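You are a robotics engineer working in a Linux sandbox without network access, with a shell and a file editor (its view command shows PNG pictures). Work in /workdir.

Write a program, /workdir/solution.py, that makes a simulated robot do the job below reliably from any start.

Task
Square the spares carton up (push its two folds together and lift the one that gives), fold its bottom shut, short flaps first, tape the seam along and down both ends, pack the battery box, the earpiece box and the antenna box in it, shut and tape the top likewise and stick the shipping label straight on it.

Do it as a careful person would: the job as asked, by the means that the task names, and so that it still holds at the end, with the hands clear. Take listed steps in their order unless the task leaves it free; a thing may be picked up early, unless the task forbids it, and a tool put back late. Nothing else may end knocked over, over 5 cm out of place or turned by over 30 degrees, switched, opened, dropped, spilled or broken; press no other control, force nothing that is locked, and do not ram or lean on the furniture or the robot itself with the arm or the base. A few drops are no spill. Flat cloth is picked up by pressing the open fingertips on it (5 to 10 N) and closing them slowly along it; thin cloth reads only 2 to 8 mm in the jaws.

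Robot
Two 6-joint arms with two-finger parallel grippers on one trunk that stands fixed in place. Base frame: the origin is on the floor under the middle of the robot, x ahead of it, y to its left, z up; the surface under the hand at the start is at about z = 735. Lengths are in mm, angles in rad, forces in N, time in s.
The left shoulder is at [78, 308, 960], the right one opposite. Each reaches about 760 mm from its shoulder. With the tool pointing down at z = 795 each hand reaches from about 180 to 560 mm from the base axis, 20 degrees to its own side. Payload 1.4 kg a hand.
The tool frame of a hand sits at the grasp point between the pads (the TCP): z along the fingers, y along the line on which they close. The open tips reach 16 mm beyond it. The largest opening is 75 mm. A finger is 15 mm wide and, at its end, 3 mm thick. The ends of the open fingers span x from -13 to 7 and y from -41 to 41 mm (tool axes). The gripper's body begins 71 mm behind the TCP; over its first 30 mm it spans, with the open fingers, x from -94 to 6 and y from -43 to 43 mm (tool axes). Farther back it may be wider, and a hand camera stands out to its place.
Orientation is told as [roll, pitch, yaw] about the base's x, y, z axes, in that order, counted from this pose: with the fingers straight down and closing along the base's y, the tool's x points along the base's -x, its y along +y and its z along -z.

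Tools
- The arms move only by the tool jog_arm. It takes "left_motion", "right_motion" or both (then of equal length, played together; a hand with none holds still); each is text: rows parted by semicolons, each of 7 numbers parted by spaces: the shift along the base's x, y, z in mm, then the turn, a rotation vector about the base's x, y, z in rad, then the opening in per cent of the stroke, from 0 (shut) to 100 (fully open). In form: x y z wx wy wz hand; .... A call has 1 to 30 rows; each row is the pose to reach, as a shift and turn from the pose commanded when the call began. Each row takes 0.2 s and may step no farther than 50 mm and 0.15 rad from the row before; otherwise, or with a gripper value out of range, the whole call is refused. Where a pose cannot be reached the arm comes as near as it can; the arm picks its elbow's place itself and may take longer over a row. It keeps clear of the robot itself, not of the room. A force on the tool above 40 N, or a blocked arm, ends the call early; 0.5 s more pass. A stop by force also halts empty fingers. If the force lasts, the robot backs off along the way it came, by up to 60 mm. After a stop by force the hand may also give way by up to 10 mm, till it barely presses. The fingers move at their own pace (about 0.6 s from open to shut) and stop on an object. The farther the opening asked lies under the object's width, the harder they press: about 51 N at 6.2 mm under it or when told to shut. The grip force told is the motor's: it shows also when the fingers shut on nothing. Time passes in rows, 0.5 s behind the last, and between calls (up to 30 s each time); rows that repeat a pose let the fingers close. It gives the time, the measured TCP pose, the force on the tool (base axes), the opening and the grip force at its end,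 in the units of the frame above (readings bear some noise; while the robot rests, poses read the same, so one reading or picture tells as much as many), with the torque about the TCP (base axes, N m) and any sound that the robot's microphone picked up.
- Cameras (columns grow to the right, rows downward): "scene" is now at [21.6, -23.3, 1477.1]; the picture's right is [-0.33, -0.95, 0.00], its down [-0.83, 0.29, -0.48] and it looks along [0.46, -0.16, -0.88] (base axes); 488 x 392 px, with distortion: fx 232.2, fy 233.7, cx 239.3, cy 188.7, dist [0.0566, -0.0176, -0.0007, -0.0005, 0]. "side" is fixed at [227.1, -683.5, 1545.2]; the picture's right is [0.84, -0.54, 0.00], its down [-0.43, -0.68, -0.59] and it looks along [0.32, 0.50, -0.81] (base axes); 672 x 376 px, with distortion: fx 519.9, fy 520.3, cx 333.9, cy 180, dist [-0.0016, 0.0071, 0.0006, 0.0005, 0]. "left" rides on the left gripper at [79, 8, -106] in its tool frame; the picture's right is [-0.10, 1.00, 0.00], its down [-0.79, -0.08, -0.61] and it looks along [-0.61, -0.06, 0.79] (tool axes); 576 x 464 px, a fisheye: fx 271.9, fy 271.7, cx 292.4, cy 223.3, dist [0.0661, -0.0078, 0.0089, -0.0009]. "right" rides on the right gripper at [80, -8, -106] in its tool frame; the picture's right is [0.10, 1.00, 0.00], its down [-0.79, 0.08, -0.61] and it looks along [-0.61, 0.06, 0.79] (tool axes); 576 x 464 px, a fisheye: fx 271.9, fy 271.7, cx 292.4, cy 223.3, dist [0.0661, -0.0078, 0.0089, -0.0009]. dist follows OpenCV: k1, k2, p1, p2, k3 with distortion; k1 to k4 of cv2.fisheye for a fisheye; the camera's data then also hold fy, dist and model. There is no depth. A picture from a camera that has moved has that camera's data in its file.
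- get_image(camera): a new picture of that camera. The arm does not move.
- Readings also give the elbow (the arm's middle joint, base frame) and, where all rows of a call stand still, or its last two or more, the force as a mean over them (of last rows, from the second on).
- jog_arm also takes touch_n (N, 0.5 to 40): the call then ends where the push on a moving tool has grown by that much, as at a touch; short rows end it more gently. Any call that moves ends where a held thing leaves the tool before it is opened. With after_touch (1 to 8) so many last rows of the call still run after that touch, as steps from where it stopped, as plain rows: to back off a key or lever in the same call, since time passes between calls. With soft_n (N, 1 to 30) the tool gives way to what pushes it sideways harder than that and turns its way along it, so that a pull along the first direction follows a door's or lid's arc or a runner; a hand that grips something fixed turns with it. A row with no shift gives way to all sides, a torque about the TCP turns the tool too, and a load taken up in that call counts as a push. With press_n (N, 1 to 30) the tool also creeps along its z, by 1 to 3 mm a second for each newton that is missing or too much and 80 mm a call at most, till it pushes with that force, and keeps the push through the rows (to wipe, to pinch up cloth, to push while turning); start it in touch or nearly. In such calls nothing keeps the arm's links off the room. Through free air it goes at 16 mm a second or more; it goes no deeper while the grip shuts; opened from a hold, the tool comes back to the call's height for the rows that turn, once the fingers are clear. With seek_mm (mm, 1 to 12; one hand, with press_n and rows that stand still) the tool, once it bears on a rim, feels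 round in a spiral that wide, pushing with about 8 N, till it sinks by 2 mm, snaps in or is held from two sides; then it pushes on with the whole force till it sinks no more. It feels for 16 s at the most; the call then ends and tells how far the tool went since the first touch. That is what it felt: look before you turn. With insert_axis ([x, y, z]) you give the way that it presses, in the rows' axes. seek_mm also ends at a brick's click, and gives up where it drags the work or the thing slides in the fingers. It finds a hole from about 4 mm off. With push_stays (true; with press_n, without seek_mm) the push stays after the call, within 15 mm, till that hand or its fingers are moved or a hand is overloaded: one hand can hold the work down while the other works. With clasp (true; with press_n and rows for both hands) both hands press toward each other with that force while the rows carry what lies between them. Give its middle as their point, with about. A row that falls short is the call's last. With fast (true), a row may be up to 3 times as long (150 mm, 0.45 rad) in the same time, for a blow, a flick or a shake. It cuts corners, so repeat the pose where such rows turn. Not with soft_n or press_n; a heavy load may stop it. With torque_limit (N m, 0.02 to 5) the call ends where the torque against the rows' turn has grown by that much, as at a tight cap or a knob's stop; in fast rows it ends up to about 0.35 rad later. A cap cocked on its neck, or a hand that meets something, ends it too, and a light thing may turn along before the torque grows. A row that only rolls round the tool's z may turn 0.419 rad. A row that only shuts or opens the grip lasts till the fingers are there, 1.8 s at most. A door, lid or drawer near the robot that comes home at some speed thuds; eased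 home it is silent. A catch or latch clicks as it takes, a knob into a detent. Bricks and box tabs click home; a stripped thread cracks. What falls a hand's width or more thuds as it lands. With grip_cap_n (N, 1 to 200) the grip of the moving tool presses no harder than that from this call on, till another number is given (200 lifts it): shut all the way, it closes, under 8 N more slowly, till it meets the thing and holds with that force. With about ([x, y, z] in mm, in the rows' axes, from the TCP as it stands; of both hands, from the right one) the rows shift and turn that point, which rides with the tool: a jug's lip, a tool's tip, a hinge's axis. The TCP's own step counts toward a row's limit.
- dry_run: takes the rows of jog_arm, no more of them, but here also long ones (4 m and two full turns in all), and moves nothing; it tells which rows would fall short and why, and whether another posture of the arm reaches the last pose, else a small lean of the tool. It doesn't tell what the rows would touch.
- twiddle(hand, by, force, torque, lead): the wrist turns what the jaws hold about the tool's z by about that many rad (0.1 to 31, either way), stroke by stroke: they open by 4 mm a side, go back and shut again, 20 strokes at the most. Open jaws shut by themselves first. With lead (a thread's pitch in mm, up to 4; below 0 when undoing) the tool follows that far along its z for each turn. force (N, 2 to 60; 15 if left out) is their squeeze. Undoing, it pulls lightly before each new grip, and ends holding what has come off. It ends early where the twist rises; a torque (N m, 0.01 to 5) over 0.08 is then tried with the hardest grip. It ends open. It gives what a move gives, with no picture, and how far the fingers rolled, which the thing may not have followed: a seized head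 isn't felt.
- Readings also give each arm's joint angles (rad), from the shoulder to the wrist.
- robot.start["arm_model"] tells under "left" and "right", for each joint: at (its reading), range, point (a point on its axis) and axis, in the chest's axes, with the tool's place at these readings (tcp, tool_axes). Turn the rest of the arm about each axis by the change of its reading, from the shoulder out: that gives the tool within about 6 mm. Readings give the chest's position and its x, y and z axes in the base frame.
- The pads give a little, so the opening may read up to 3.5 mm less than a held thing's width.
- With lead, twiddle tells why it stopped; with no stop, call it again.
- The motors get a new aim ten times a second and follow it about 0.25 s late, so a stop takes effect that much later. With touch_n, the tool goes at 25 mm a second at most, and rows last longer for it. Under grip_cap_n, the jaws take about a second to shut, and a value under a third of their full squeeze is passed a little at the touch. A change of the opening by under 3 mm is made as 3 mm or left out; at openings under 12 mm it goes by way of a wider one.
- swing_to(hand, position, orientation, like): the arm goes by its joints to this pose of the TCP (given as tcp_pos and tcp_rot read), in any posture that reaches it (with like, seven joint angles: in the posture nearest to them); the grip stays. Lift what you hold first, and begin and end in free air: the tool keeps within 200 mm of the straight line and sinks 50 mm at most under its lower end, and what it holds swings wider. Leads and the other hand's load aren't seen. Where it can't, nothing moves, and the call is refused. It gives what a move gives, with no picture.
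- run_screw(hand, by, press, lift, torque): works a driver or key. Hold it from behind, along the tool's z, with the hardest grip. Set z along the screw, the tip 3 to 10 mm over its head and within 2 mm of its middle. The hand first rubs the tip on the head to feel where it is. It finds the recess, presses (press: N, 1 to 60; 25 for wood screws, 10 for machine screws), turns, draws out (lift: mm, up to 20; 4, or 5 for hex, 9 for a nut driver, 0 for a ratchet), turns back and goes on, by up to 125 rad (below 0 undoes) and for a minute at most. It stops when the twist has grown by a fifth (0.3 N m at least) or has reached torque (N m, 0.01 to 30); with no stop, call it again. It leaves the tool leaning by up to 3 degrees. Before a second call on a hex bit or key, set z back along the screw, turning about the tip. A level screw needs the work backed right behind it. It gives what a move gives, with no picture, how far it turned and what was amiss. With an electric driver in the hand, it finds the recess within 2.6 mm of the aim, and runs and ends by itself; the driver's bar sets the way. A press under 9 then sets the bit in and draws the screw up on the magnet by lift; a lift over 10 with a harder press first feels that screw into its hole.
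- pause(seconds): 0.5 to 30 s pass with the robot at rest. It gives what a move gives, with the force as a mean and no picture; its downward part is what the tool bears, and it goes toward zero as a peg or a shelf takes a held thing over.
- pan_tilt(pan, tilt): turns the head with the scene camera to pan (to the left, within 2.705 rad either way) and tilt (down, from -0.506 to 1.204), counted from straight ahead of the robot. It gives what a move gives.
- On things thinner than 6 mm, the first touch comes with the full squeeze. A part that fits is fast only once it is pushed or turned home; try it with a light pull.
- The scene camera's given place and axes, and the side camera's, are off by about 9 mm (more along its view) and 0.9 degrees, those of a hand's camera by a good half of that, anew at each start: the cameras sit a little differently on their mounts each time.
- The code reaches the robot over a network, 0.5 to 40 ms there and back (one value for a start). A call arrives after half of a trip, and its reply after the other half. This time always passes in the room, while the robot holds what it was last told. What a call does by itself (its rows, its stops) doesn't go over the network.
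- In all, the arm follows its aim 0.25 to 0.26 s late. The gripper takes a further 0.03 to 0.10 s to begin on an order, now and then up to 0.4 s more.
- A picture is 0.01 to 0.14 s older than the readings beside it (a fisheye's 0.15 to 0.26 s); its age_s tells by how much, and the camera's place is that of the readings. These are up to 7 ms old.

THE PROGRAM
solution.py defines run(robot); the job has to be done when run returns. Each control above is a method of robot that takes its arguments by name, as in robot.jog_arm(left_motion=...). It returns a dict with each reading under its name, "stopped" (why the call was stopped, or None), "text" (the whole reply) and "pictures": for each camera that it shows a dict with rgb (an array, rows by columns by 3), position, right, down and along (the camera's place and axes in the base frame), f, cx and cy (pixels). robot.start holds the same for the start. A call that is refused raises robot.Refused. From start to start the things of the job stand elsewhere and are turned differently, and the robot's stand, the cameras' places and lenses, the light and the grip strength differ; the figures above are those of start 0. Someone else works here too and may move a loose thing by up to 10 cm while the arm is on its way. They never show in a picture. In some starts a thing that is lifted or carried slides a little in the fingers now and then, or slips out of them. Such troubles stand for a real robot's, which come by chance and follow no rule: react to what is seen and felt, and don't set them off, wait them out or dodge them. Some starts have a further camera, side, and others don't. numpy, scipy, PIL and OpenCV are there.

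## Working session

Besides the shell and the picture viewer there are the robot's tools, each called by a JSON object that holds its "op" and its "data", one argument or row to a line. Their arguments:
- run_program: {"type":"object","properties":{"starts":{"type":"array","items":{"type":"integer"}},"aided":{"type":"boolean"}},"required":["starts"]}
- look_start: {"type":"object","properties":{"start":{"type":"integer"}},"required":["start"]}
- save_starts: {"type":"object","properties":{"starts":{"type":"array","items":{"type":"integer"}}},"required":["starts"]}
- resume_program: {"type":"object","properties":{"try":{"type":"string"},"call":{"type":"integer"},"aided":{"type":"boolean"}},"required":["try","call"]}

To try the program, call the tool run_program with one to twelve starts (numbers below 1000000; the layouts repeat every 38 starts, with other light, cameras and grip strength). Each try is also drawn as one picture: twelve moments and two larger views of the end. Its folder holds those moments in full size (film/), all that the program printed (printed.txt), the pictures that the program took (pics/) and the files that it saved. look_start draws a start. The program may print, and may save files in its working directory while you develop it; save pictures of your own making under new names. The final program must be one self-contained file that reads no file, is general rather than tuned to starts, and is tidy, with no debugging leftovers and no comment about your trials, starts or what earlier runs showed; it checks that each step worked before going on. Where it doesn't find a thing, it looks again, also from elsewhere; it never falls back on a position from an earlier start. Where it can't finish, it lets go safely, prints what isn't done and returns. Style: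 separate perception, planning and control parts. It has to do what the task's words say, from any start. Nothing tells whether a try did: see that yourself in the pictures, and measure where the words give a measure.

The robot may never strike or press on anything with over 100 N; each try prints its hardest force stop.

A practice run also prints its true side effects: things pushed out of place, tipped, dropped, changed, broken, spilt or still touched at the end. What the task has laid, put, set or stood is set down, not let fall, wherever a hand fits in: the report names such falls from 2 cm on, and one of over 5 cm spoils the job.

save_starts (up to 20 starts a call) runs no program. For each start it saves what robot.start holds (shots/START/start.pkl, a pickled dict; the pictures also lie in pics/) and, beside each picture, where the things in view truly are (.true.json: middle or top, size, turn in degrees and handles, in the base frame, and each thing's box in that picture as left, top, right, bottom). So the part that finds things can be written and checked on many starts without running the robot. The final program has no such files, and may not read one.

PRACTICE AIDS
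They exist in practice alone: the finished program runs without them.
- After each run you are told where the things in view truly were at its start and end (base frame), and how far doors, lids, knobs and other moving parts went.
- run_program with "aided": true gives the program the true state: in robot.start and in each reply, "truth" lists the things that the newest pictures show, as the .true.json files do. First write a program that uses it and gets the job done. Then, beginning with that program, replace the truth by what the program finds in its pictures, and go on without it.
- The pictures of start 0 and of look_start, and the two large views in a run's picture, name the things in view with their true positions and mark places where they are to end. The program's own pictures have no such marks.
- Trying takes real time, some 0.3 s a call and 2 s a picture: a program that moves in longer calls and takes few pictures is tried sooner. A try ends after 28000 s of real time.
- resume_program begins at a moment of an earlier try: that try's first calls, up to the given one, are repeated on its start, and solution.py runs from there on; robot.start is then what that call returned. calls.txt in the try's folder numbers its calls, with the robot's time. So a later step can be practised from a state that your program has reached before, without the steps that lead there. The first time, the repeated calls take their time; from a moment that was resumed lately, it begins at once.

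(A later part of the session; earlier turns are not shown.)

```bash
cd /workdir && cat dev/ctl.py dev/dbg.py dev/job.py
```

```text
import numpy as np
from kin import *
from cam import View
from plan import *

HANDS = ('left', 'right')
STIFFNESS = vec(80, 80, 80, 10, 10, 10) * 1000.0     # N mm / rad
NONE = np.zeros(3)

class Aim:
    """Where a hand is to be (p, R), its opening, and the force it is to exert there."""
    def __init__(self, p=None, R=None, grip=None, push=None):
        self.p, self.R, self.grip, self.push = p, R, grip, push
    def after(self, last):
        return Aim(*(getattr(last, k) if getattr(self, k) is None else getattr(self, k) for k in ('p', 'R', 'grip', 'push')))

class Body:
    def __init__(self, robot):
        self.robot = robot
        self.state = robot.start
        self.cmd = {h: self.pose(h) for h in HANDS}
        self.aim = {h: Aim(*self.pose(h), min(100.0, self.state[h + '_width'] / 0.749), NONE) for h in HANDS}
        self.load = {h: (0.0, NONE) for h in HANDS}       # weight in N and its middle in tool axes
        self.held = {h: None for h in HANDS}
        self.room = {'table': [Block((700, 0, 700), np.eye(3), (500, 1200, 35))]}
        self.trim = {h: np.zeros(6) for h in HANDS}
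        self.point = {h: NONE for h in HANDS}             # where the push acts, in tool axes

    def pose(self, hand):
        return np.array(self.state[hand + '_tcp_pos'], float), from_rpy(self.state[hand + '_tcp_rot'])
    def width(self, hand): return self.state[hand + '_width']
    def joints(self, hand): return ik(hand, *self.pose(hand))[0]

    def wrench(self, hand):
        """What the hand exerts, from how far its joints are bent off their aim."""
        a = self.joints(hand)
        torque = STIFFNESS * (ik(hand, *self.cmd[hand])[0] - a)
        return np.linalg.solve(jacobian(hand, a).T, torque)

    def force(self, hand):
        a = self.joints(hand)
        weight, middle = self.load[hand]
        J = jacobian(hand, a)
        torque = STIFFNESS * (ik(hand, *self.cmd[hand])[0] - a) - J.T @ np.r_[weight * EZ, np.cross(self.pose(hand)[1] @ middle, weight * EZ)]
        w = vec(1, 1, 1, 6, 6, 6)
        at = J[:3] + np.cross(J[3:].T, self.pose(hand)[1] @ self.point[hand]).T
        return np.linalg.lstsq(at.T * w[:, None], torque * w, rcond=None)[0]

    def look(self, camera):
        return View(self.robot.get_image(camera=camera)['pictures'][camera])

    def command(self, hand, aim):
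        a, margin = ik(hand, aim.p, aim.R)
        if margin < -0.003:
            raise RuntimeError('%s out of reach %s %s %.2f' % (hand, aim.p, np.degrees(a), margin))
        weight, middle = self.load[hand]
        wrench = np.r_[aim.push + weight * EZ, np.cross(aim.R @ middle, weight * EZ) + np.cross(aim.R @ self.point[hand], aim.push)]
        a = a + jacobian(hand, a).T @ wrench / STIFFNESS + self.trim[hand]
        return fk(hand, np.clip(a, LIMIT_LO + vec(0, 0, 0.25, 0, 0, 0) + 0.01, LIMIT_HI - 0.01))

    def play(self, aims, **options):
        """aims: hand -> list of Aim, one for each 0.2 s; long steps are split."""
        n = max(len(r) for r in aims.values())
        rows = {h: [] for h in aims}
        last = {h: self.cmd[h] for h in aims}
        for i in range(n):
            now = {h: r[min(i, len(r) - 1)] for h, r in aims.items()}
            goal = {h: self.command(h, now[h]) for h in aims}
            parts = 1 + int(max(max(np.linalg.norm(goal[h][0] - last[h][0]) / 48,
                                    np.linalg.norm(rotvec(goal[h][1] @ last[h][1].T)) / 0.145) for h in aims))
            for h in aims:
                rows[h] += [(*between(last[h], goal[h], k / parts), now[h]) for k in range(1, parts + 1)]
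            last = goal
        for i in range(0, len(rows[h]), 30):
            args = {}
            for h, r in rows.items():
                p0, R0 = self.cmd[h]
                args[h + '_motion'] = '; '.join('%.2f %.2f %.2f %.4f %.4f %.4f %.1f' % (
                    *(p - p0), *rotvec(R @ R0.T), aim.grip) for p, R, aim in r[i:i + 30])
            self.state = self.robot.jog_arm(**args, **options)
            cut = self.state['stopped'] or any('out of reach' in k for k in self.state)
            for h, r in rows.items():
                p, R, aim = r[i:i + 30][-1]
                self.cmd[h] = self.pose(h) if cut else (p, R)
                self.aim[h] = Aim(*self.pose(h), aim.grip, NONE) if cut else aim
            if cut:
                if not self.state['stopped']: raise RuntimeError('out of reach')
                return False
        return True

    def go(self, left=None, right=None, step=35.0, turn=0.13, ramp=4.0, **options):
        """Straight moves through lists of Aim; the two hands' lists run in step."""
        ways = {h: [w] if isinstance(w, Aim) else list(w) for h, w in zip(HANDS, (left, right)) if w is not None}
        last = {h: self.aim[h] for h in ways}
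        rows = {h: [] for h in ways}
        for i in range(max(len(w) for w in ways.values())):
            goal = {h: w[min(i, len(w) - 1)].after(last[h]) for h, w in ways.items()}
            n = 1 + int(0.999 * max(max(np.linalg.norm(goal[h].p - last[h].p) / step,
                                        np.linalg.norm(rotvec(goal[h].R @ last[h].R.T)) / turn,
                                        np.linalg.norm(goal[h].push - last[h].push) / ramp) for h in ways))
            for h in ways:
                a, b = last[h], goal[h]
                rows[h] += [Aim(*between((a.p, a.R), (b.p, b.R), k / n), b.grip, a.push + (b.push - a.push) * k / n)
                            for k in range(1, n + 1)]
            last = goal
        return self.play(rows, **options)

    def balls(self, hand, grip=None):
        return tool_balls(0.75 * (self.aim[hand].grip if grip is None else grip), self.held[hand])

    def around(self, hand, without=()):
        """All that this arm has to keep clear of."""
        other = HANDS[hand == 'left']
        things = [b for name, blocks in self.room.items() if name not in without for b in blocks]
        at, radii = arm_balls(other, self.joints(other), self.balls(other))
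        return things + [Balls(at, radii + 15)]

    def travel(self, hand, goal, step=45.0, turn=0.14, margin=25.0):
        """Takes a hand through free air to an Aim, round what stands in the way."""
        last = self.aim[hand]
        goal = goal.after(last)
        self.command(hand, goal)
        way = route(hand, ik(hand, last.p, last.R)[0], ik(hand, goal.p, goal.R)[0],
                    self.balls(hand, max(last.grip, goal.grip)), self.around(hand), margin)
        if way is None:
            raise RuntimeError('no free way for the %s arm' % hand)
        fine = np.vstack([np.linspace(a, b, 60) for a, b in zip(way, way[1:])])
        p, R = links(hand, fine)[4:]
        used = np.r_[0, np.cumsum(np.maximum(np.linalg.norm(np.diff(p, axis=0), axis=1) / step,
                                             np.linalg.norm(np.diff(R, axis=0), axis=(1, 2)) / 1.414 / turn))]
        marks = np.linspace(0, used[-1], int(used[-1]) + 2)[1:]
        joints = np.column_stack([np.interp(marks, used, f) for f in fine.T])
        return self.play({hand: [Aim(*fk(hand, a), goal.grip, NONE) for a in joints]})

    def jaws(self, left=None, right=None, **options):
        return self.go(*(None if g is None else Aim(grip=g) for g in (left, right)), **options)
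import pickle,os,sys,json,time,traceback,numpy as np
np.set_printoptions(precision=1,suppress=True,linewidth=200)
_f=None
def log(*a):
    global _f
    if _f is None: _f=open('log.txt','a')
    print(*a,file=_f,flush=True)
class Spy:
    """dev wrapper: logs every call"""
    def __init__(s,robot):
        s._r=robot; s.start=robot.start; s.Refused=robot.Refused; s.n=0; s.truth={}; s.hist=open('hist.pkl','ab'); s.last=robot.start
        s._t(robot.start); s.t0=time.time()
    def _t(s,r):
        for t in r.get('truth') or []: s.truth[t['name']]=t
    def __getattr__(s,name):
        f=getattr(s._r,name)
        def g(**kw):
            s.n+=1
            try: r=f(**kw)
            except s.Refused as e:
                log('#%d %s REFUSED %s'%(s.n,name,e)); raise
            s._t(r)
            if r.get('truth'): s.last=r
            pickle.dump((s.n,name,kw,{k:v for k,v in r.items() if k!='pictures'}),s.hist); s.hist.flush()
            if name!='get_image':
                hs=[h for h in('left','right') if h+'_motion' in kw or kw.get('hand')==h]
                o={k:v for k,v in kw.items() if 'motion' not in k}
                known=('stopped','text','t','truth','pictures','chest position','chest axes','head pan, tilt')
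                ex={k:v for k,v in r.items() if k not in known and not any(k==h+x for h in('left','right') for x in('_tcp_pos','_tcp_rot','_wrist_force','_torque','_width','_grip_force','_joint angles','_elbow','_mean force'," joints allow a turn about the tool's z of"))}
                log('#%d t%.0f'%(s.n,r.get('t',0)),name if name!='jog_arm' else '',o or '',*['%s %s F%s w%.1f'%(h[0].upper(),np.array(r[h+'_tcp_pos']).round().astype(int),np.array(r[h+'_wrist_force']).round().astype(int),r[h+'_width']) for h in hs if h+'_tcp_pos' in r],'STOP '+str(r['stopped']) if r.get('stopped') else '',ex or '')
            else: log('#%d pic %s'%(s.n,kw['camera']))
            return r
        return g
    def carton(s,tag=''):
        T=s.truth
        log(tag,'CARTON',{k.replace('spares carton','').replace(' flap','').strip():(t.get('now') if 'now' in t else (t.get('centre',t.get('top')),t.get('yaw'),t.get('tilt'))) for k,t in T.items() if 'carton' in k})
    def brief(s,tag=''):
        T=s.truth; g=lambda k:T.get('spares carton '+k,{}).get('now','?')
        c=T.get('spares carton',{})
        log('   ',tag,'carton',c.get('centre'),c.get('yaw'),c.get('tilt'),'wall',g('left wall'),g('right wall'),'bot LRFB',[g(k+' bottom flap') for k in('left','right','front','back')],'top',[g(k+' top flap') for k in('left','right','front','back')])
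def keep(B,extra=None):
    """remember the controller state after this call, for resume"""
    pickle.dump((B.robot.n,np.array(B.state['left_tcp_pos']+B.state['right_tcp_pos']),B.state['t'],{k:v for k,v in B.__dict__.items() if k not in('robot','state')},B.robot.truth,extra),open('keep.pkl','ab'))
def restore(B,run,call):
    import glob
    f=open(glob.glob('/workdir/runs/'+run+'*')[0]+'/keep.pkl','rb'); got=None
    while True:
        try: k=pickle.load(f)
        except EOFError: break
        if k[0]<=call: got=k
    B.__dict__.update(got[3]); B.robot.truth={**got[4],**B.robot.truth}; B.robot.n=call
    if 'left_tcp_pos' in B.state: log('restore err',np.abs(got[1]-np.array(B.state['left_tcp_pos']+B.state['right_tcp_pos'])).max())
    return got[5]
def watch(B):
    old=B.play
    def play(*a,**k):
        r=old(*a,**k); d=B.__dict__.pop('play'); keep(B); B.play=d; return r
    B.play=play
from dbg import *
from ctl import *
TABLE=735.0
def tip(p,R,**k): return Aim(p-16*R[:,2],R,**k)
def tip_of(B,h):
    p,R=B.pose(h); return p+16*R[:,2]
def truth_carton(robot):
    """centre and axes (u,v,w) from the live truth"""
    T={t['name']:t for t in robot.last.get('truth') or []}
    g=lambda k:vec(*T['spares carton'+k]['centre']) if 'spares carton'+k in T else None
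    W=[T[k] for k in T if k.endswith('wall')]
    if not W: return None
    v=-unit(T['spares carton left wall']['axis'] if 'spares carton left wall' in T else W[0]['axis'])
    t=np.radians(W[0]['now'] if 'back' not in W[0]['name'] else 180-W[0]['now']); d=86.75*vec(np.cos(t),np.sin(t))
    P=[(g(k),q) for k,q in(('',-d),(' back wall',d),(' left wall',(-121.75,0)),(' right wall',(121.75,0))) if g(k) is not None]
    if len(P)<2: return None
    X=np.array([p for p,_ in P]); Q=np.array([(q[0],0,q[1]) for _,q in P])
    R=Rot.align_vectors(np.r_[X-X.mean(0),[200*v]],np.r_[Q-Q.mean(0),[200*EY]])[0].as_matrix()
    return X.mean(0)-R@Q.mean(0),R
def say(robot,tag):
    k=truth_carton(robot); T=robot.truth; g=lambda k:T.get('spares carton '+k,{}).get('now','?')
    s='?' if k is None else 'o %s yaw %.0f tip %.0f roll %.0f'%(k[0].round().astype(int),np.degrees(np.arctan2(k[1][1,0],k[1][0,0])),np.degrees(np.arctan2(-k[1][2,1],k[1][2,2])),np.degrees(k[1][2,0]))
    log('   ',tag,s,'w',g('left wall'),'bot',*[g(k+' bottom flap') for k in('left','right','front','back')],'top',*[g(k+' top flap') for k in('left','right','front','back')])
def clasp_tool(n,m,beta,roll):
    z=np.cos(np.radians(beta))*n+np.sin(np.radians(beta))*m
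    return z
d=np.radians
def truth_room(B,robot):
    for t in robot.truth.values():
        if 'carton' not in t['name'] and 'size' in t and 'centre' in t:
            B.room[t['name']]=[Block(t['centre'],rz(d(t.get('yaw',0))),vec(*t['size'])/2)]
    k=truth_carton(robot)
    if k is not None: B.room['carton']=[Block(k[0],k[1],(124,133,89))]
def tell(R):
    z=R[:,2]; t=np.degrees(np.arccos(-z[2])); h=np.degrees(np.arctan2(z[1],z[0]))
    Q=(rz(d(h))@ry(-d(t))@DOWN).T@R
    return '(t%.0f h%.0f r%.0f)'%(t,h,np.degrees(np.arctan2(Q[1,0],Q[0,0])))
class Stand:
    """a standing carton: middle of its rim, yaw"""
    def __init__(s,x,y,rim,yaw):
        s.o=vec(x,y,rim); s.R=rz(yaw); s.a,s.b=s.R[:,0],s.R[:,1]
        s.sides={'s-':(-s.a,121.75,87),'s+':(s.a,121.75,87),'l-':(-s.b,86.75,122),'l+':(s.b,86.75,122)}
    def at(s,side,inward,up,along=0):
        n,h,_=s.sides[side]; return s.o+n*(h-inward)+up*EZ+along*np.cross(EZ,n)
    def wall(s,side):
        n,h,w=s.sides[side]; H=(s.o[2]-TABLE)/2
        return Block(s.o+n*h-H*EZ,np.column_stack([n,np.cross(EZ,n),EZ]),(2,w,H))
    def flap(s,side,angle=0):
        n,h,w=s.sides[side]; t=np.cross(EZ,n); Q=rot(t,-d(angle))@np.column_stack([n,t,EZ])
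        return Block(s.o+n*h+Q[:,2]*43,Q,(2,w,43))
    def walls(s): return [s.wall(k) for k in s.sides]
def truth_stand(robot):
    c,R=truth_carton(robot); yaw=np.arctan2(R[1,0],R[0,0])
    if np.cos(yaw+0.6)<0: yaw+=np.pi
    return Stand(c[0],c[1],c[2]+49,yaw)
def att(t,h,r): return rz(d(h))@ry(-d(t))@DOWN@rz(d(r))
def pinch_plan(B,hand,S,side,angles,obstacles,alongs=(-45,-20,0,20,45)):
    n,h,w=S.sides[side]; t=np.cross(EZ,n); P=[];Rs=[];par=[]
    for s in alongs:
        for lean in range(-60,61,10):
            for roll in(1,-1):
                z=-np.cos(d(lean))*EZ+np.sin(d(lean))*t; R0=frame(z,roll*np.cross(n,z))
                Q=[rot(t,-d(f)) for f in angles]
                p=[S.at(side,0,0,s)+q@EZ*68 for q in Q]; R=[q@R0 for q in Q]
                P.append([p[0]+45*Q[0][:,2]]+p); Rs.append([R[0]]+R); par.append((s,lean,roll))
    P,Rs=np.array(P),np.array(Rs)
    sc=np.min([ease(hand,P[:,:2],Rs[:,:2],tool_balls(45),obstacles),ease(hand,P[:,1:],Rs[:,1:],tool_balls(4),obstacles),
               ease(hand,P[:,1:2],Rs[:,1:2],HAND_BALLS,[S.flap(side,angles[0])])+0.3],0)
    i=sc.argmax(); log('pinch',hand,side,par[i],'%.2f'%sc[i],tell(Rs[i,1]))
    return [Aim(p,R) for p,R in zip(P[i],Rs[i])]
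def pinch(B,hand,way,press=3):
    B.travel(hand,Aim(way[0].p,way[0].R,60))
    B.go(**{hand:way[1]},step=15)
    B.go(**{hand:[Aim(grip=g) for g in(30,10,0,0,0)]})
    if way[2:]: B.go(**{hand:[Aim(a.p,a.R,push=-press*EZ) for a in way[2:]]},turn=0.06)
def unpinch(B,hand):
    B.go(**{hand:[Aim(grip=g,push=NONE) for g in(15,30,45,60)]})
    B.go(**{hand:Aim(B.aim[hand].p-45*B.aim[hand].R[:,2]+15*EZ)},step=15)
def push_flap(robot,B,hand,side,way,others,S=None,verbose=True):
    if S is None: B.look('scene'); S=truth_stand(robot)
    T=np.array([S.at(side,*w) for w in way])
    R,sc=best_attitude(hand,T,tool_balls(0),B.around(hand,['carton'])+others); log('push',hand,side,tell(R),'%.2f'%sc)
    B.travel(hand,tip(T[0],R,grip=0))
    for w,t in zip(way[1:],T[1:]):
        B.go(**{hand:tip(t,R)},step=12)
        if verbose: B.look('scene'); say(robot,w); log(B.force(hand))
    return R
TIPPING=((0,-20,0,0,0),(10,-12,.1,0,.5),(25,-8,.35,2,.5),(40,-6,.6,5,.7),(55,-5,.85,8,1),(65,-4,1,8,1),(65,-3,1,0,0),(73,-2,1,0,0),(81,-1,1,0,-.3),(89,-1,1,0,-.5))
def tipping_plan(B,c,yaw0,goal,yaw1,far=133,hands=HANDS):
    """c: middle of the lying carton's walls; far: from there to its far end"""
    p0=vec(c[0],c[1],TABLE)+rz(yaw0)@EY*far; p1=vec(goal[0],goal[1],TABLE)-rz(yaw1)@EY*89
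    par=[(s,t,roll) for s in(-60,-40,-20,0,20,40) for t in range(-60,61,10) for roll in(1,-1)]
    P=[];Rs=[]
    for s,t,roll in par:
        z=np.cos(d(t))*EY-np.sin(d(t))*EX; R0=frame(z,roll*np.cross(EZ,z))
        def pose(a,f,k,dz,ft):
            C=rz(yaw0+(yaw1-yaw0)*k)@rx(-d(a))
            return p0+(p1-p0)*k+dz*EZ+C@(vec(s,-48-far,176)+rx(d(f))@vec(0,-66,0)),C@rx(d(ft))@R0
        p,R=pose(0,0,0,0,-20); out=[(p-rz(yaw0)@vec(0,50,0)+8*EZ,R),(p,R)]+[pose(a,f,k,dz,f) for a,f,k,dz,_ in TIPPING]
        out.append((out[-1][0]+55*EZ,out[-1][1]))
        P.append([o[0] for o in out]); Rs.append([o[1] for o in out])
    P,Rs=np.array(P),np.array(Rs); body=[Block(c,rz(yaw0),(124,133,89))]
    best=(-9,)
    for hand in hands:
        sc=np.minimum(ease(hand,P,Rs,tool_balls(10),[b for k,v in B.room.items() if k!='carton' for b in v]),ease(hand,P[:,1:2],Rs[:,1:2],HAND_BALLS,body)+0.3)
        i=sc.argmax(); log('tipping',hand,par[i],'%.2f'%sc[i])
        if sc[i]>best[0]: best=sc[i],hand,P[i],Rs[i]
    return best[1:]
def tip_up(robot,B,hand,P,R):
    go=lambda w,**k:B.go(**{hand:w},**k)
    B.travel(hand,Aim(P[0],R[0],70)); go(Aim(P[1]),step=15)
    go([Aim(grip=25)]*3+[Aim(P[1]+(P[2]-P[1])*k,R[2],g) for k,g in((.25,18),(.5,12),(.75,6),(1,0),(1,0),(1,0))])
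    B.look('scene'); say(robot,'pinched')
    for i in range(3,len(P)-1):
        go(Aim(P[i],R[i],push=TIPPING[i-2][4]*EZ),step=12,turn=0.05)
        B.look('scene'); say(robot,TIPPING[i-2][0])
    go([Aim(grip=g,push=NONE) for g in(8,16,24,32,40)]); go(Aim(P[-1]),step=15)
    B.look('scene'); say(robot,'stood')
def fold_plan(B,hand,S,side,way,share,obstacles,alongs=(0,),tilts0=(20,35,50,60,70),tilts1=(10,20,30,40,50,60),lean=None):
    """way: (inward, up); the tilt goes from a first to a last value as share tells"""
    n=S.sides[side][0]
    g=np.array([(a,t0,t1,h,r) for a in alongs for t0 in tilts0 for t1 in tilts1 if t1<=t0 for h in range(-120,121,15) for r in(-90,-60,-30,0,30,60,90)],float)
    tilt=d(g[:,1:2]+(g[:,2:3]-g[:,1:2])*np.array(share))
    R=turns(2,d(g[:,3:4]))@turns(1,-tilt)@DOWN@turns(2,d(g[:,4:5]))
    T=np.array([S.at(side,*w) for w in way])+g[:,0,None,None]*np.cross(EZ,n)
    P=T-16*R[...,2]
    sc=ease(hand,P,R,tool_balls(0),obstacles)
    if lean is not None: sc=np.minimum(sc,lean(R[...,2]@n/-R[...,2,2]))
    i=sc.argmax(); log('fold',hand,side,g[i],'%.2f'%sc[i])
    return [Aim(p,r,0,NONE) for p,r in zip(P[i],R[i])]
def walk(robot,B,hand,way,tags,every=1):
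    for i,(a,t) in enumerate(zip(way,tags)):
        B.go(**{hand:a},step=12,turn=0.08)
        if i%every==every-1 or i==len(way)-1: B.look('scene'); say(robot,t); log(B.force(hand))
def see(robot,B,angles={}):
    B.look('scene'); S=truth_stand(robot); B.room['carton']=S.walls()+[S.flap(k,angles.get(k,0)) for k in S.sides]; return S
def crease_plan(B,hand,S,side,obstacles,angles=(0,0,12,25,38,50,60,75,92,110,128,145,160)):
    """the shut fingers lie across the flap's edge from inside and bear it down, then go on with their tips"""
    n=S.sides[side][0]; t=np.cross(EZ,n); h0=np.degrees(np.arctan2(n[1],n[0]))
    g=np.array([(s,t0,t1,h,h1,r) for s in(-20,0,20) for t0 in(58,62,66) for t1 in(20,25,30) for h in range(-20,21,10) for h1 in(0,.5,1) for r in(0,)],float)
    s,t0,t1,h,h1,r=g.T[:,:,None]; f=d(np.array(angles,float)); k=np.clip((np.array(angles)-56)/50,0,1)
    R=turns(2,d(h0+h*(1+(h1-1)*k)))@turns(1,-d(t0+(t1-t0)*k))@DOWN@turns(2,d(r*(1-k)))
    along=np.cos(f)[:,None]*EZ-np.sin(f)[:,None]*n; out=np.sin(f)[:,None]*EZ+np.cos(f)[:,None]*n
    z=R[...,2]; over=np.maximum((z*out).sum(-1),0)[...,None]
    T=S.at(side,0,0)+s[...,None]*t+(85-24*np.sqrt(1-over**2))*along+(24*over+6)*out+24*(z[:,:1]@t)[...,None]*t
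    T[:,0]+=25*EZ
    P=T-16*z
    sc=ease(hand,P,R,tool_balls(0),obstacles)
    i=sc.argmax(); log('crease',hand,side,g[i],'%.2f'%sc[i],tell(R[i,0]),tell(R[i,-1]))
    return [Aim(p,q,0,-EZ*np.interp(a,(0,25,60,90),(7,6,4.5,3))*(j>0)) for j,(p,q,a) in enumerate(zip(P[i],R[i],angles))],angles
def grip_long(B,S,s=-70,tilt=55):
    """left hand pinches the far long flap near the near-left end"""
    R=S.R@att(tilt,0,0); p=S.at('l+',0,66)+s*S.a
    return [Aim(p+45*EZ,R),Aim(p,R)]
def move_stand(B,hand,S,S2,push=0):
    a=B.aim[hand]; Q=S2.R@S.R.T
    B.go(**{hand:Aim(S2.o+Q@(a.p-S.o),Q@a.R,push=push*EZ)},step=10,turn=0.04)
def short_flap(robot,B,S,side,down,hold=8,verbose=False,skip=False):
    W,tags=crease_plan(B,'right',S,side,B.around('right',['carton'])+[b for k in S.sides if k!=side for b in(S.flap(k,115*(k in down)),S.wall(k))])
    B.travel('right',W[0])
    if skip: W=W[:1]+[Aim(W[7].p+25*EZ,W[7].R,0,NONE)]*6+W[7:]
    if verbose: walk(robot,B,'right',W[1:],tags[1:],2)
    else: B.go(right=W[1:],step=8,turn=0.06)
    robot.pause(seconds=hold)
    B.go(right=[Aim(w.p,w.R,push=NONE) for w in W[-2:6:-1]]+[Aim(W[0].p,W[0].R)],step=25)

def long_plan(B,S,side,obstacles,angles=(0,0,10,20,32,45,57,70,82,92)):
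    """the left hand's shut fingers lie aslant across the long flap's edge and bear it down"""
    n=S.sides[side][0]; t=S.a; sign=np.sign(n@S.b); h0=np.degrees(np.arctan2(t[1],t[0]))
    g=np.array([(s,t0,t1,h,h1) for s in(-85,-65,-45,-25) for t0 in(66,70,74,78) for t1 in(30,40,50) for h in(30,40,50,60) for h1 in(0,.5,1)],float)
    g=g[np.tan(d(g[:,1]))*np.sin(d(g[:,3]))>np.tan(d(58))]
    s,t0,t1,h,h1=g.T[:,:,None]; f=d(np.array(angles,float)); k=np.clip((np.array(angles)-50)/40,0,1)
    R=turns(2,d(h0+sign*h*(1+(h1-1)*k)))@turns(1,-d(t0+(t1-t0)*k))@DOWN
    along=np.cos(f)[:,None]*EZ-np.sin(f)[:,None]*n; out=np.sin(f)[:,None]*EZ+np.cos(f)[:,None]*n
    z=R[...,2]; over=np.maximum((z*out).sum(-1)/np.sqrt(1-(z@t)**2),0)[...,None]
    T=S.at(side,0,4)+s[...,None]*t+(85-22*np.sqrt(1-over**2))*along+(22*over+6)*out+22*((z[:,:1]@t)/np.sqrt(1-(z[:,:1]@t)**2))[...,None]*t
    T[:,0]+=25*EZ
    P=T-16*z
    sc=ease('left',P,R,tool_balls(0),obstacles)
    i=sc.argmax(); log('long',side,g[i],'%.2f'%sc[i],tell(R[i,0]),tell(R[i,-1]))
    return [Aim(p,q,0,(-EZ*np.interp(a,(0,25,60,90),(10,11,8,6))-n*np.interp(a,(0,10,20,45),(0,3,3,0)))*(j>0)) for j,(p,q,a) in enumerate(zip(P[i],R[i],angles))],angles
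def hold_both(S,s=-70,tilt=55,push=12):
    R=S.R@att(tilt,0,0); p=S.o+s*S.a+10*EZ
    return [tip(p+70*EZ,R,grip=100,push=NONE),tip(p+35*EZ,R,grip=100,push=-3*EZ),tip(p,R,grip=100,push=-push*EZ)]
```

```bash
cd /workdir && cat dev/tape.py dev/roll.py dev/pack.py dev/top.py dev/vs.py dev/lays.py dev/fake.py dev/vu.py dev/deckfit.py; cat solution.py; cat /tmp/t.py
```

```text
from job import *
ROLLER=vec(140,-49.5,0); GRIP_AT=vec(-54,-17,-4); GUN_MIDDLE=vec(33,-5,0)
GUN_BALLS=np.array([(31,7.5,0,58),(140,-49.5,15,14),(140,-49.5,-15,14),(120,-35,15,18),(120,-35,-15,18),(92,-25,0,30),(-90,-17,0,18),(-115,-17,0,18),(-140,-17,0,18)],float)
def grasp_axes(tilt,roll): return att(tilt,0,roll)
def hold_gun(B,GR):
    loc=lambda p:(p-GRIP_AT)@GR
    B.load['right']=(5.4,loc(GUN_MIDDLE)); B.point['right']=loc(ROLLER); B.held['right']=np.c_[loc(GUN_BALLS[:,:3]),GUN_BALLS[:,3]]
def drop_gun(B):
    B.load['right']=(0.0,NONE); B.point['right']=NONE; B.held['right']=None
def gun_axes(heading,phi):
    s,c=np.sin(d(phi)),np.cos(d(phi))
    return rz(heading)@np.column_stack([(s,0,-c),(c,0,s),(0,-1,0)])
def gun_aim(S,GR,s,z,phi,push=None,n=0):
    G=S.R@gun_axes(0,phi)
    return Aim(S.o+s*S.a+n*S.b+z*EZ+G@(GRIP_AT-ROLLER),G@GR,0,push)
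def gun_now(B,S,GR):
    p,R=B.pose('right'); G=S.R.T@R@GR.T
    return (S.R.T@(p-S.o)+G@(ROLLER-GRIP_AT)).round(),round(np.degrees(np.arctan2(G[0,0],-G[2,0])))
def gun_true(robot,S):
    if 'handles' not in robot.truth['red tape gun']: return '?'
    T=robot.truth['red tape gun']; c=S.R.T@(vec(*T['centre'])-S.o); h=S.R.T@(vec(*T['handles'][0])-S.o)-c
    phi=np.arctan2(-h[0],h[2])-np.arctan2(17,93); s,k=np.sin(phi),np.cos(phi)
    return (c+140*vec(s,0,-k)-49.5*vec(k,0,s)+vec(0,-h[1]*140/93,0)).round(),round(np.degrees(phi)),'n',int(c[1]),int(h[1])
def take_gun(B,c,yaw,GR):
    G=rz(yaw); p=c+G@GRIP_AT; R=G@GR
    B.travel('right',Aim(p+70*EZ,R,60)); B.go(right=Aim(p),step=15); B.go(right=[Aim(grip=g) for g in(40,30,0,0,0)])
    hold_gun(B,GR); B.go(right=Aim(p+30*EZ),step=10)
def put_gun(B,c,yaw,GR):
    G=rz(yaw); p=c+G@GRIP_AT; R=G@GR
    B.go(right=Aim(p+30*EZ,R),step=25,turn=0.1); B.go(right=Aim(p),step=10); drop_gun(B); B.go(right=[Aim()]+[Aim(grip=g) for g in(30,45,60)]); B.go(right=Aim(p+70*EZ),step=25)
def gun_aim2(S,GR,s,z,phi,push=None,n=0,tau=0,psi=0):
    G=S.R@rz(d(psi))@rx(d(tau))@gun_axes(0,phi)
    return Aim(S.o+s*S.a+n*S.b+z*EZ+G@(GRIP_AT-ROLLER),G@GR,0,push)
def gun_pose(robot,S):
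    """true roller place and (phi, tau, psi) in carton axes"""
    from scipy.optimize import least_squares
    T=robot.truth['red tape gun']
    if 'handles' not in T: return '?'
    c=S.R.T@(vec(*T['centre'])-S.o); h=S.R.T@(vec(*T['handles'][0])-vec(*T['centre'])); y0=np.degrees(np.arctan2(S.a[1],S.a[0]))
    Gof=lambda x:rz(d(x[2]))@rx(d(x[1]))@gun_axes(0,x[0])
    def res(x):
        G=Gof(x); return np.r_[(G@vec(-93,-17,0)-h)/.4,(90-abs(x[1])-T['tilt'])/.3,((np.degrees(np.arctan2(G[1,0],G[0,0]))+y0-T['yaw']+180)%360-180)/.3]
    x=min((least_squares(res,(35,t,0)) for t in(-3,3)),key=lambda r:r.cost).x
    return (c+Gof(x)@ROLLER).round().astype(int).tolist(),x.round().astype(int).tolist()
from tape import *
SG={'left':1,'right':-1}
CLASP=vec(0,-66,72.5)      # from the middle of the 177 x 185 end of the carton that stands on its flaps
def roll_frames(S,goal,yaw1):
    """(clasped point, carton axes, roll, downward push)"""
    yaw0=np.arctan2(S.a[1],S.a[0]); b=rz(yaw1)@EY
    p0=vec(*S.o[:2],0)-66*S.b; p1=vec(*goal,0)-78*b
    def height(a): return TABLE+max(-(rx(-d(a))@(vec(0,y,z)-CLASP))[2] for y in(-88.5,88.5) for z in(-92.5,92.5))
    out=[]
    for a,k,fw,up,f in((0,0,0,0,0),(12,0,0,0,0),(25,0,0,0,0),(40,.2,0,3,0),(56,.6,0,14,0),(56,1,-40,10,0),(57,1,-35,0,0),(66,1,-5,0,0),(78,1,5,0,.5),(90,1,0,0,1.5),
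                       (90,1,0,0,4),(100,1,27,0,4),(110,1,54,0,4),(120,1,80,0,3),(135,1,112,0,1),(150,1,132,0,0),(165,1,142,0,0),(180,1,144,0,.5)):
        out.append((p0+(p1-p0)*k+fw*b+EZ*(height(a)+up),rz(yaw0+(yaw1-yaw0)*k)@rx(-d(a)),a,f))
    return out
CORNERS=np.array([(x,y,z) for x in(-94,-44,6) for y in(-43,43) for z in(-71,-101)]+[(99,0,-106),(79,-25,-100),(79,25,-100)],float)
def clasp_plan(frames,hand,obstacles):
    sign=SG[hand]; n0=sign*EX
    R0=np.array([rot(n0,d(c))@frame(n0*nz-EZ*np.sqrt(1-nz*nz),np.cross(EZ,n0))@rz(d(r)) for c in range(-90,91,6) for nz in(.48,.53,.58,.63) for r in(-20,-10,0,10,20,160,170,180,190,200)])
    n=np.swapaxes(R0,1,2)@n0; R0=R0[(abs(n[:,1])>.77)|(R0[:,2,2]<-.75)]
    R=np.stack([frame(EZ,C[:,0])@R0 for _,C,_,_ in frames])
    P=np.array([p-sign*126*C[:,0] for p,C,_,_ in frames])[:,None]-13*R[...,2]
    lim=np.array([Block(p-C@CLASP,C,(123.5,88.5,92.5)).gap(P[i,:,None]+CORNERS@np.swapaxes(R[i],1,2)).min(-1)/15 for i,(p,C,_,_) in enumerate(frames)])
    best=glide(hand,P,R,tool_balls(0),[Block(o.middle-12*EZ,o.R,o.half) for o in obstacles],lim)
    log('clasp',hand,'%.2f'%best[0],*[tell(r) for r in best[2][::4]])
    return best
def roll_over(robot,B,S,goal,yaw1,f=10):
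    F=roll_frames(S,goal,yaw1); things=[b for k,v in B.room.items() if k!='carton' and 'box' not in k for b in v]
    B.room['carton']=[Block(S.o-92*EZ,S.R,(124,89,95))]
    W={h:clasp_plan(F,h,things)[1:] for h in HANDS}
    for h in HANDS:
        P,R=W[h]; B.point[h]=13*EZ; B.travel(h,Aim(P[0]-SG[h]*25*S.a,R[0],0))
    step=lambda i,f=f:{h:Aim(W[h][0][i],W[h][1][i],0,SG[h]*f*F[i][1][:,0]-F[i][3]*EZ) for h in HANDS}
    B.go(**step(0,0),step=8); B.go(**step(0),ramp=2.5); ok=True
    for i in range(1,len(F)):
        B.go(**step(i),step=12,turn=0.05); B.look('scene'); say(robot,F[i][2]); g=[F[0][1].T@B.force(h)*0+rz(yaw1).T@B.force(h) for h in HANDS]; log((F[i][0]-F[i][1]@CLASP+F[i][1]@EZ*43).round(),*g)
        if min(abs(x[0]) for x in g)<2.5 and not os.environ.get('FAKE'): ok=False; break
    B.go(**step(i,0),ramp=4); B.go(**{h:Aim(W[h][0][i]-SG[h]*30*F[i][1][:,0]+20*EZ) for h in HANDS},step=15); B.look('scene'); say(robot,'end')
    for h in HANDS: B.point[h]=NONE
    return ok
from roll import *
def slide(robot,B,c0,yaw0,c1,yaw1,z,spots,obstacles,press=5):
    """both hands' fingertips bear on the thing and take it along"""
    k=np.linspace(0,1,5); W={}
    R0=attitudes(range(0,41,8),range(0,360,15),range(0,360,45))
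    for h in HANDS:
        T=np.array([vec(*(c0+(c1-c0)*s),z)+rz(yaw0+(yaw1-yaw0)*s)@vec(*spots[h],0) for s in k]); T=np.vstack([T[0]+35*EZ,T,T[-1]+35*EZ])
        R=np.broadcast_to(R0,(7,)+R0.shape); sc,P,R=glide(h,T[:,None]-16*R[...,2],R,tool_balls(0),obstacles); log('slide',h,'%.2f'%sc,tell(R[0]),tell(R[-1])); W[h]=P,R
        B.point[h]=16*EZ; B.travel(h,Aim(P[0],R[0],0)); obstacles=obstacles+[sweep(h,T,R[3],tool_balls(0))]
    st=lambda ii,f:{h:[Aim(W[h][0][i]+4*EZ,W[h][1][i],0,-f*EZ) for i in ii] for h in HANDS}
    B.go(**st([1],0),step=12); B.go(**st([1],press),ramp=2.5); B.go(**st(range(2,6),press),step=10,turn=0.05); B.go(**st([5,6],0),step=15)
    for h in HANDS: B.point[h]=NONE
SIZE={'battery box':(90,52,28),'earpiece box':(70,50,32),'antenna box':(120,34,26)}
def take_box(robot,B,name,hand='left',tilt=33,off=15):
    t=robot.truth[name]; c=vec(*t['centre'][:2],TABLE); best=(-9,)
    for flip in(0,180):
        R=att(tilt,t['yaw']+flip,0); a=rz(d(t['yaw']+flip))@EX; T=c+(off+6)*a+11*EZ
        P=np.array([T+70*EZ,T])-16*R[:,2]; sc=ease(hand,P[None],np.array([[R,R]]),tool_balls(70),[o for k,v in B.room.items() if k not in(name,'table') for o in v])[0]
        if sc>best[0]: best=sc,P,R,c+SIZE[name][2]/2*EZ,rz(d(t['yaw']+flip))
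    sc,P,R,c,Q=best; log('take',name,'%.2f'%sc,tell(R))
    B.travel(hand,Aim(P[0],R,100)); B.go(**{hand:Aim(P[1])},step=12); B.go(**{hand:[Aim(grip=0)]*8},grip_cap_n=12); B.room.pop(name)
    L,Wd,H=SIZE[name]; B.held[hand]=np.array([(*((c+Q@vec(x,0,0)-P[1])@R),max(Wd,H)/2+3) for x in(-L/2+15,0,L/2-15)])
    B.go(**{hand:Aim(P[0])},step=15); log(B.width(hand),B.state[hand+'_grip_force'],B.force(hand))
def put_in(robot,B,name,n,tilt=33):
    B.look('scene'); S=truth_stand(robot) if not os.environ.get('FAKE') else Stand(420,-115,836,d(-60)); B.room['carton']=[Block(S.o-8*EZ,S.R,(124,89,94))]
    at=lambda s,n,z,**k:tip(vec(*S.o[:2],z)+s*S.a+n*S.b,S.R@att(np.interp(z,(800,965),(tilt,48)),0,0),**k)
    B.travel('left',at(55,0,965)); B.go(left=[at(55,0,880),at(55,0,800),at(40,n,795)],step=15); B.look('left'); B.go(left=[at(40,n,760),at(40,n,753,push=-1.5*EZ)],step=8); log(B.force('left'))
    g=(SIZE[name][1]+9)/.75; B.go(left=[Aim(grip=g)]*4+[Aim(push=NONE)],grip_cap_n=200); B.held['left']=None
    B.go(left=[at(40,n,800),at(55,0,805)],step=12); return S,at
def where(robot,B,S):
    B.look('scene'); say(robot,'')
    if os.environ.get('FAKE'): return
    S=truth_stand(robot); log(*[(k[:3],(S.R.T@(vec(*robot.truth[k]['centre'])-vec(*S.o[:2],743))).round().tolist(),round((robot.truth[k]['yaw']-np.degrees(np.arctan2(S.a[1],S.a[0]))+90)%180-90)) for k in SIZE])
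from pack import *
FAKE=os.environ.get('FAKE')
def sees(robot,B,A,guess):
    B.look('scene'); S=truth_stand(robot) if not FAKE else guess; B.room['carton']=S.walls()+[S.flap(k,A.get(k,0)) for k in S.sides]; return S
def long_flaps(robot,B,S,A):
    for side,o in(('l+','l-'),('l-','l+')):
        H=(S.o[2]-TABLE-10)/2; lid=Block(S.o-(H+10)*EZ,S.R,(124,89,H))
        W,tags=long_plan(B,S,side,B.around('left',['carton'])+([S.flap(o,0)] if side=='l+' else [])+[lid])
        if side=='l-':
            for w,t in zip(W,tags): w.push=w.push-EZ*np.interp(t,(45,60),(0,8))
        B.travel('left',W[0]); walk(robot,B,'left',W[1:],tags[1:],2)
        robot.pause(seconds=4)
        n=S.sides[side][0]; a=B.aim['left']
        B.go(left=[Aim(push=NONE),Aim(a.p+45*EZ+5*n),Aim(a.p+95*EZ+15*n,W[-3].R)],step=25)
        A[side]=54; S=sees(robot,B,A,S); say(robot,'free')
    return S
def tape_run(robot,B,S,GR,hold2,verbose=True):
    def at(*w,**k):
        B.go(right=gun_aim(S,GR,*w,**k),step=8,turn=0.05)
        if verbose and not FAKE: B.look('scene'); log('   ',w,gun_now(B,S,GR),gun_true(robot,S),S.R.T@B.force('right'),B.state.get('heard')); say(robot,'')
    P=lambda s,z:s*S.a+z*EZ
    B.travel('right',gun_aim(S,GR,175,-48,12)); at(160,-48,14)
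    at(139,-48,14,push=P(-7,0)); at(139,-25,14,push=P(-7,0)); at(139,0,18,push=P(-7,0)); at(125,12,18,push=P(-6,.5))
    at(105,26,28,push=P(-2.5,-4)); at(90,24,32,push=P(-2,-7)); at(50,24,35,push=P(-2,-7))
    B.go(left=Aim(B.aim['left'].p-20*S.a,push=NONE)); B.go(left=Aim(B.aim['left'].p+25*EZ-60*S.a+30*S.b))
    s,R=hold2; T=S.o+s*S.a+66*S.b+10*EZ
    B.travel('left',tip(T+60*EZ+90*S.b-40*S.a,R,grip=0))
    at(-30,24,38,push=P(-1.5,-8)); at(-85,24,42,push=P(-1.5,-8))
    B.go(left=[tip(T+40*EZ+30*S.b,R),tip(T,R),tip(T,R,push=-18*EZ)],step=25)
    at(-115,24,40,push=P(-1,-7)); at(-135,22,41,push=P(-1,-5)); at(-150,15,42,push=P(0,-3)); at(-155,-8,43,push=P(0,-2)); at(-155,-12,43,push=P(6,-2)); at(-155,-50,44,push=P(6.5,-1.5))
    for phi in(40,37,34,31,28):
        at(-155,-50,phi,push=P(6.5,-1.5))
        if 'snap' in str(B.state.get('heard')): break
    at(-155,-50,phi,push=NONE); at(-180,-40,35,push=NONE); at(-180,50,35,push=NONE)
    B.go(left=Aim(push=NONE)); B.go(left=Aim(B.aim['left'].p+30*EZ+40*S.b))
"""vision test helpers"""
import sys,glob,json,pickle,os
sys.path[:0]=['/workdir/src','/workdir/dev']
from perception import *
from mont import mont
from lay import layout
np.set_printoptions(precision=1,suppress=True,linewidth=200)
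def pose_of(st,h): return vec(*st[h+'_tcp_pos']),Rotation.from_euler('xyz',st[h+'_tcp_rot']).as_matrix()@DOWN
def arms_of(st):
    M=[];Rr=[]
    for h in HANDS:
        m,r=arm_balls(h,solve(h,*pose_of(st,h))[0],tool_balls(st[h+'_width']/.75)); M.append(m); Rr.append(r+np.r_[[22]*9,[12]*(len(r)-9)])
    return Balls(np.concatenate(M),np.concatenate(Rr))
def shot(i,cam='scene'):
    st=pickle.load(open(f'/workdir/shots/{i}/start.pkl','rb')); return st['pictures'][cam],st
def draw(P,things,scale=3,box=None):
    im=cv2.resize(P.rgb.astype(np.uint8)[...,::-1],None,fx=scale,fy=scale,interpolation=cv2.INTER_CUBIC)
    for t in things:
        F=t.faces(); (f,c,s),ac,ol=P.edges(F,7.); px=P.camera.project(F[f,c]*(1-s)+F[f,(c+1)%4]*s)
        for p,o in zip(px,ol): cv2.circle(im,tuple((((p+.5)*scale-.5)*4).round().astype(int).tolist()),4,(0,255,0) if o else (255,255,0),-1,cv2.LINE_AA,2)
    if box is not None: x0,y0,x1,y1=[int(max(v,0)*scale) for v in box]; im=im[y0:y1,x0:x1]
    return im
"""approximate full layouts of the 38 starts"""
from vs import *
from planning import *
def build():
    out={}
    for i in range(38):
        T=layout(i)
        if i+38<58: T={**layout(i+38),**T}
        tb=None
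        for j in (i,i+38):
            if j<58 and tb is None:
                data,st=shot(j); A=arms_of(st); m=find_mount(Picture(data,A)); P=Picture(data,A,m); tb=find_table(P)
        tb=Table(round(tb.x/50)*50,round((tb.y-20)/50)*50+20,0); g=lambda k,dy=0:(*T[k]['centre'][:2],T[k]['yaw']+dy)
        fl=find_flat(P,Tube(440,-170,-90),200,range(-180,0,6),tb)
        out[i]=dict(table=tb,leaflet=Leaflet(T['leaflet']['centre'][0]-96,T['leaflet']['centre'][1],T['leaflet']['yaw']+90) if 'leaflet' in T else Leaflet(tb.x+470,tb.y-497,0),
          feeder=Feeder(*g('shipping label',90)),gun=Gun(*g('red tape gun')) if 'red tape gun' in T else Gun(tb.x+214,tb.y-836,10),
          flat=Tube(*g('spares carton')) if 'spares carton' in T else fl or {0:Tube(500,-195,-90),1:Tube(500,-160,-118)}[i],boxes=[Box(*g(k),k) for k in BOX_SIZES])
    pickle.dump(out,open('/workdir/dev/lays.pkl','wb'))
def get(): return pickle.load(open('/workdir/dev/lays.pkl','rb'))
if __name__=='__main__': build()
"""offline dry test: python3 dev/fake.py START | python3 dev/fake.py TRYDIR CALL(in its hist)"""
import sys,os,pickle,runpy,copy
sys.path.insert(0,'/workdir/dev')
from kin import *
class Fake:
    fake=1
    class Refused(Exception): pass
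    def __init__(s,start):
        s.start=start; s.st={k:v for k,v in start.items() if k not in('pictures','arm_model')}; s.st['stopped']=None
    def jog_arm(s,**kw):
        s.st=dict(s.st)
        for h in('left','right'):
            if h+'_motion' not in kw: continue
            rows=np.array([[float(x) for x in r.split()] for r in kw[h+'_motion'].split(';')])
            prev=np.zeros(7)
            for r in rows:
                assert np.linalg.norm(r[:3]-prev[:3])<=50.01 and (Rot.from_rotvec(r[3:6])*Rot.from_rotvec(prev[3:6]).inv()).magnitude()<=0.1501,'step'
                prev=r
            p=np.array(s.st[h+'_tcp_pos'])+r[:3]; R=Rot.from_rotvec(r[3:6]).as_matrix()@from_rpy(s.st[h+'_tcp_rot'])
            s.st[h+'_tcp_pos']=list(p); s.st[h+'_tcp_rot']=list(to_rpy(R)); s.st[h+'_width']=r[6]*.749
            s.st[h+'_joint angles']=readings_of(h,ik(h,p,R)[0])
        s.st['t']+=0.2*len(rows)+0.5
        return s.st
    def get_image(s,camera): return {'pictures':{camera:s.start['pictures'][camera]}}
    def pause(s,**kw): return s.st
    def pan_tilt(s,**kw): return s.st
if __name__=='__main__':
    if len(sys.argv)==2: 
        import json,glob
        st=pickle.load(open(f'/workdir/shots/{sys.argv[1]}/start.pkl','rb'))
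        st['truth']=[t for f in glob.glob(f'/workdir/shots/{sys.argv[1]}/pics/*.true.json') for t in json.load(open(f))['things']]
    else:
        from vu import hist
        import glob
        d=glob.glob('/workdir/runs/'+sys.argv[1]+'*')[0]
        st=pickle.load(open('/workdir/shots/%d/start.pkl'%(int(d.split('start')[1])%38),'rb'))
        for n,name,kw,r in hist(d):
            if n<=int(sys.argv[2]): st.update(r)
    st.setdefault('truth',[]).insert(0,{'name':'red tape gun','centre':[464,-516,764],'yaw':10,'tilt':0})
    os.makedirs('/tmp/fk',exist_ok=True); os.chdir('/tmp/fk')
    for f in('log.txt','hist.pkl'):
        if os.path.exists(f): os.remove(f)
    os.environ['FAKE']='1'
    runpy.run_path('/workdir/solution.py')['run'](Fake(st)); print('fake ok')
import sys,glob,json,cv2,pickle,os
sys.path.insert(0,'/workdir/dev')
from cam import *; from mont import mont
np.set_printoptions(precision=1,suppress=True,linewidth=200)
def load(f):
    j=json.load(open(f[:-3]+'json')); j['rgb']=cv2.imread(f)[...,::-1].copy(); return View(j)
def last(): return sorted(glob.glob('/workdir/runs/*'),key=lambda s:int(s.split('/')[-1].split('_')[0]))[-1]
def hist(d):
    f=open(d+'/hist.pkl','rb'); H=[]
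    while True:
        try: H.append(pickle.load(f))
        except EOFError: return H
def ortho(V,c,z,size,res=0.5,yaw=0,grid=20):
    """image up = +x, left=+y"""
    a=np.arange(size[0]/2,-size[0]/2,-res); b=np.arange(size[1]/2,-size[1]/2,-res)
    A,Bm=np.meshgrid(a,b,indexing='ij')
    P=np.stack([A,Bm,0*A],-1)@rz(yaw).T+vec(c[0],c[1],z)
    im=V.sample(P)[...,::-1].copy()
    if grid:
        for g in range(-1000,1000,grid):
            r=int(round((size[0]/2-g)/res)); cc=int(round((size[1]/2-g)/res))
            if 0<=r<im.shape[0]:
                im[r,::4]=(255,255,0); cv2.putText(im,str(g),(0,r),0,0.35,(255,0,0),1)
            if 0<=cc<im.shape[1]:
                im[::4,cc]=(255,255,0); cv2.putText(im,str(g),(cc,im.shape[0]-4),0,0.35,(255,0,0),1)
    return im
import sys,time; sys.path[:0]=['/workdir/dev']
from vs import *
import perception
def fit(items,p):
    S=[]
    setp=lambda p:setattr(Deck,'TOP',sheet(vec(p[0],-p[2],p[3]),2*p[2]*EY,(p[1]-p[0])*EX)); setp(p)
    for data,st,T in items:
        A=arms_of(st); P0=Picture(data,A); m=find_mount(P0)
        if m is None: continue
        P=Picture(data,A,m); tb=find_table(P); R=[]
        if tb is None: continue
        for k in list(BOX_SIZES)+['shipping label']:
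            if k not in T: continue
            t=T[k]; o=find_box(P,Box(*t['centre'][:2],0,k),40,tb) if k in BOX_SIZES else find_feeder(P,Feeder(*t['centre'][:2],0),40,tb)
            if o is not None and norm(o.xy-t['centre'][:2])<20: z=t['centre'][2]+5*(k in BOX_SIZES); R.append(((vec(o.x,o.y,z)-P.camera.position)@P.camera.R,vec(*t['centre'][:2],z)))
        if R: S.append((data,P0,R))
    def res(p):
        setp(p); out=[];F=[]
        for data,P0,R in S:
            m=find_mount(P0); C=Camera(data,m)
            out.append(np.mean([(C.onto(C.position+C.R@r,t[2])-t)[:2] for r,t in R],0)); F.append(np.r_[m[0],np.degrees(rotvec(m[1]))*10] if m else np.zeros(6))
        out=np.array(out); F=np.array(F); return np.r_[out.ravel(),F.mean(0)*np.sqrt(len(S))*.4],out,F
    for it in range(3):
        r,out,F=res(p); print(p,out.mean(0),out.std(0),F.mean(0),F.std(0),len(S))
        J=np.column_stack([(res(p+d)[0]-res(p-d)[0])/(2*d.sum()) for d in np.eye(4)*2]); w=1/(1+(r/5)**2)
        p=p-np.linalg.solve((J.T*w)@J+np.eye(4)*.05,(J.T*w)@r)
    r,out,F=res(p); print(p,out.mean(0),out.std(0),F.mean(0),F.std(0),np.abs(out).max(0))
if __name__=='__main__': fit([(*shot(i),layout(i)) for i in range(58)],vec(153,-65,395,914))
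import sys,os
sys.path.insert(0,'/workdir/dev')
from label import *
def run(robot):
    robot=Spy(robot); B=Body(robot); restore(B,'074',580); watch(B)
    S=Stand(485,-151,836,d(-44)); N=44
    at=lambda s,z,t,**k:tip(S.o+s*S.a+N*S.b+z*EZ,S.R@att(t,0,90),**k)
    B.go(left=Aim(B.aim['left'].p+40*EZ)); B.go(left=at(-30,110,72),step=25,turn=0.08); lab(robot,B,S,'over')
    for w in((-30,65,72),(-33,50,72),(-37,35,70),(-40,22,66),(-40,12,62)):
        B.go(left=at(*w),step=5); lab(robot,B,S,w)
    B.look('scene')
    T=np.array([S.o+s*S.a+N*S.b+z*EZ for s,z in((35,50),(35,4))])
    R,sc=best_attitude('right',T,tool_balls(0),B.around('right',['carton','shipping label']),attitudes(range(0,61,10),range(0,360,15),(0,))); log(tell(R),sc)
    B.travel('right',tip(T[0],R,grip=0)); B.go(right=[tip(T[1]+4*EZ,R),tip(T[1],R,push=-8*EZ)],step=8); lab(robot,B,S,'pressed')
    B.go(left=[at(-40,16,62,grip=14)]*4); lab(robot,B,S,'open')
    for s in(-50,-62,-80,-120): B.go(left=at(s,16+(-40-s)*.25,62),step=4); lab(robot,B,S,s)
    B.travel('left',Aim(vec(330,330,950),att(20,0,0)))
    B.go(right=tip(T[0],R,push=NONE)); lab(robot,B,S,'free');  B.travel('right',Aim(vec(330,-480,950),att(20,0,0))); B.look('scene'); lab(robot,B,S,'free')
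import sys,time; sys.path[:0]=['/workdir/dev']
from lays import *
L=get()
for i in map(int,sys.argv[1:]):
    l=L[i]; t0=time.time(); Y=Layout(l['table'],l['leaflet'].blocks()+l['feeder'].blocks(),l['gun'],l['flat'])
    print('%2d T%d,%d'%(i,l['table'].x,l['table'].y),*['%s%d,%d,%d%s'%(k[:2],s.x,s.y,s.yaw,'' if Y.scores[k]>=ENOUGH else '(%.2f)'%Y.scores[k]) for k,s in Y.spots.items()],'%.0fs'%(time.time()-t0),flush=True)
```

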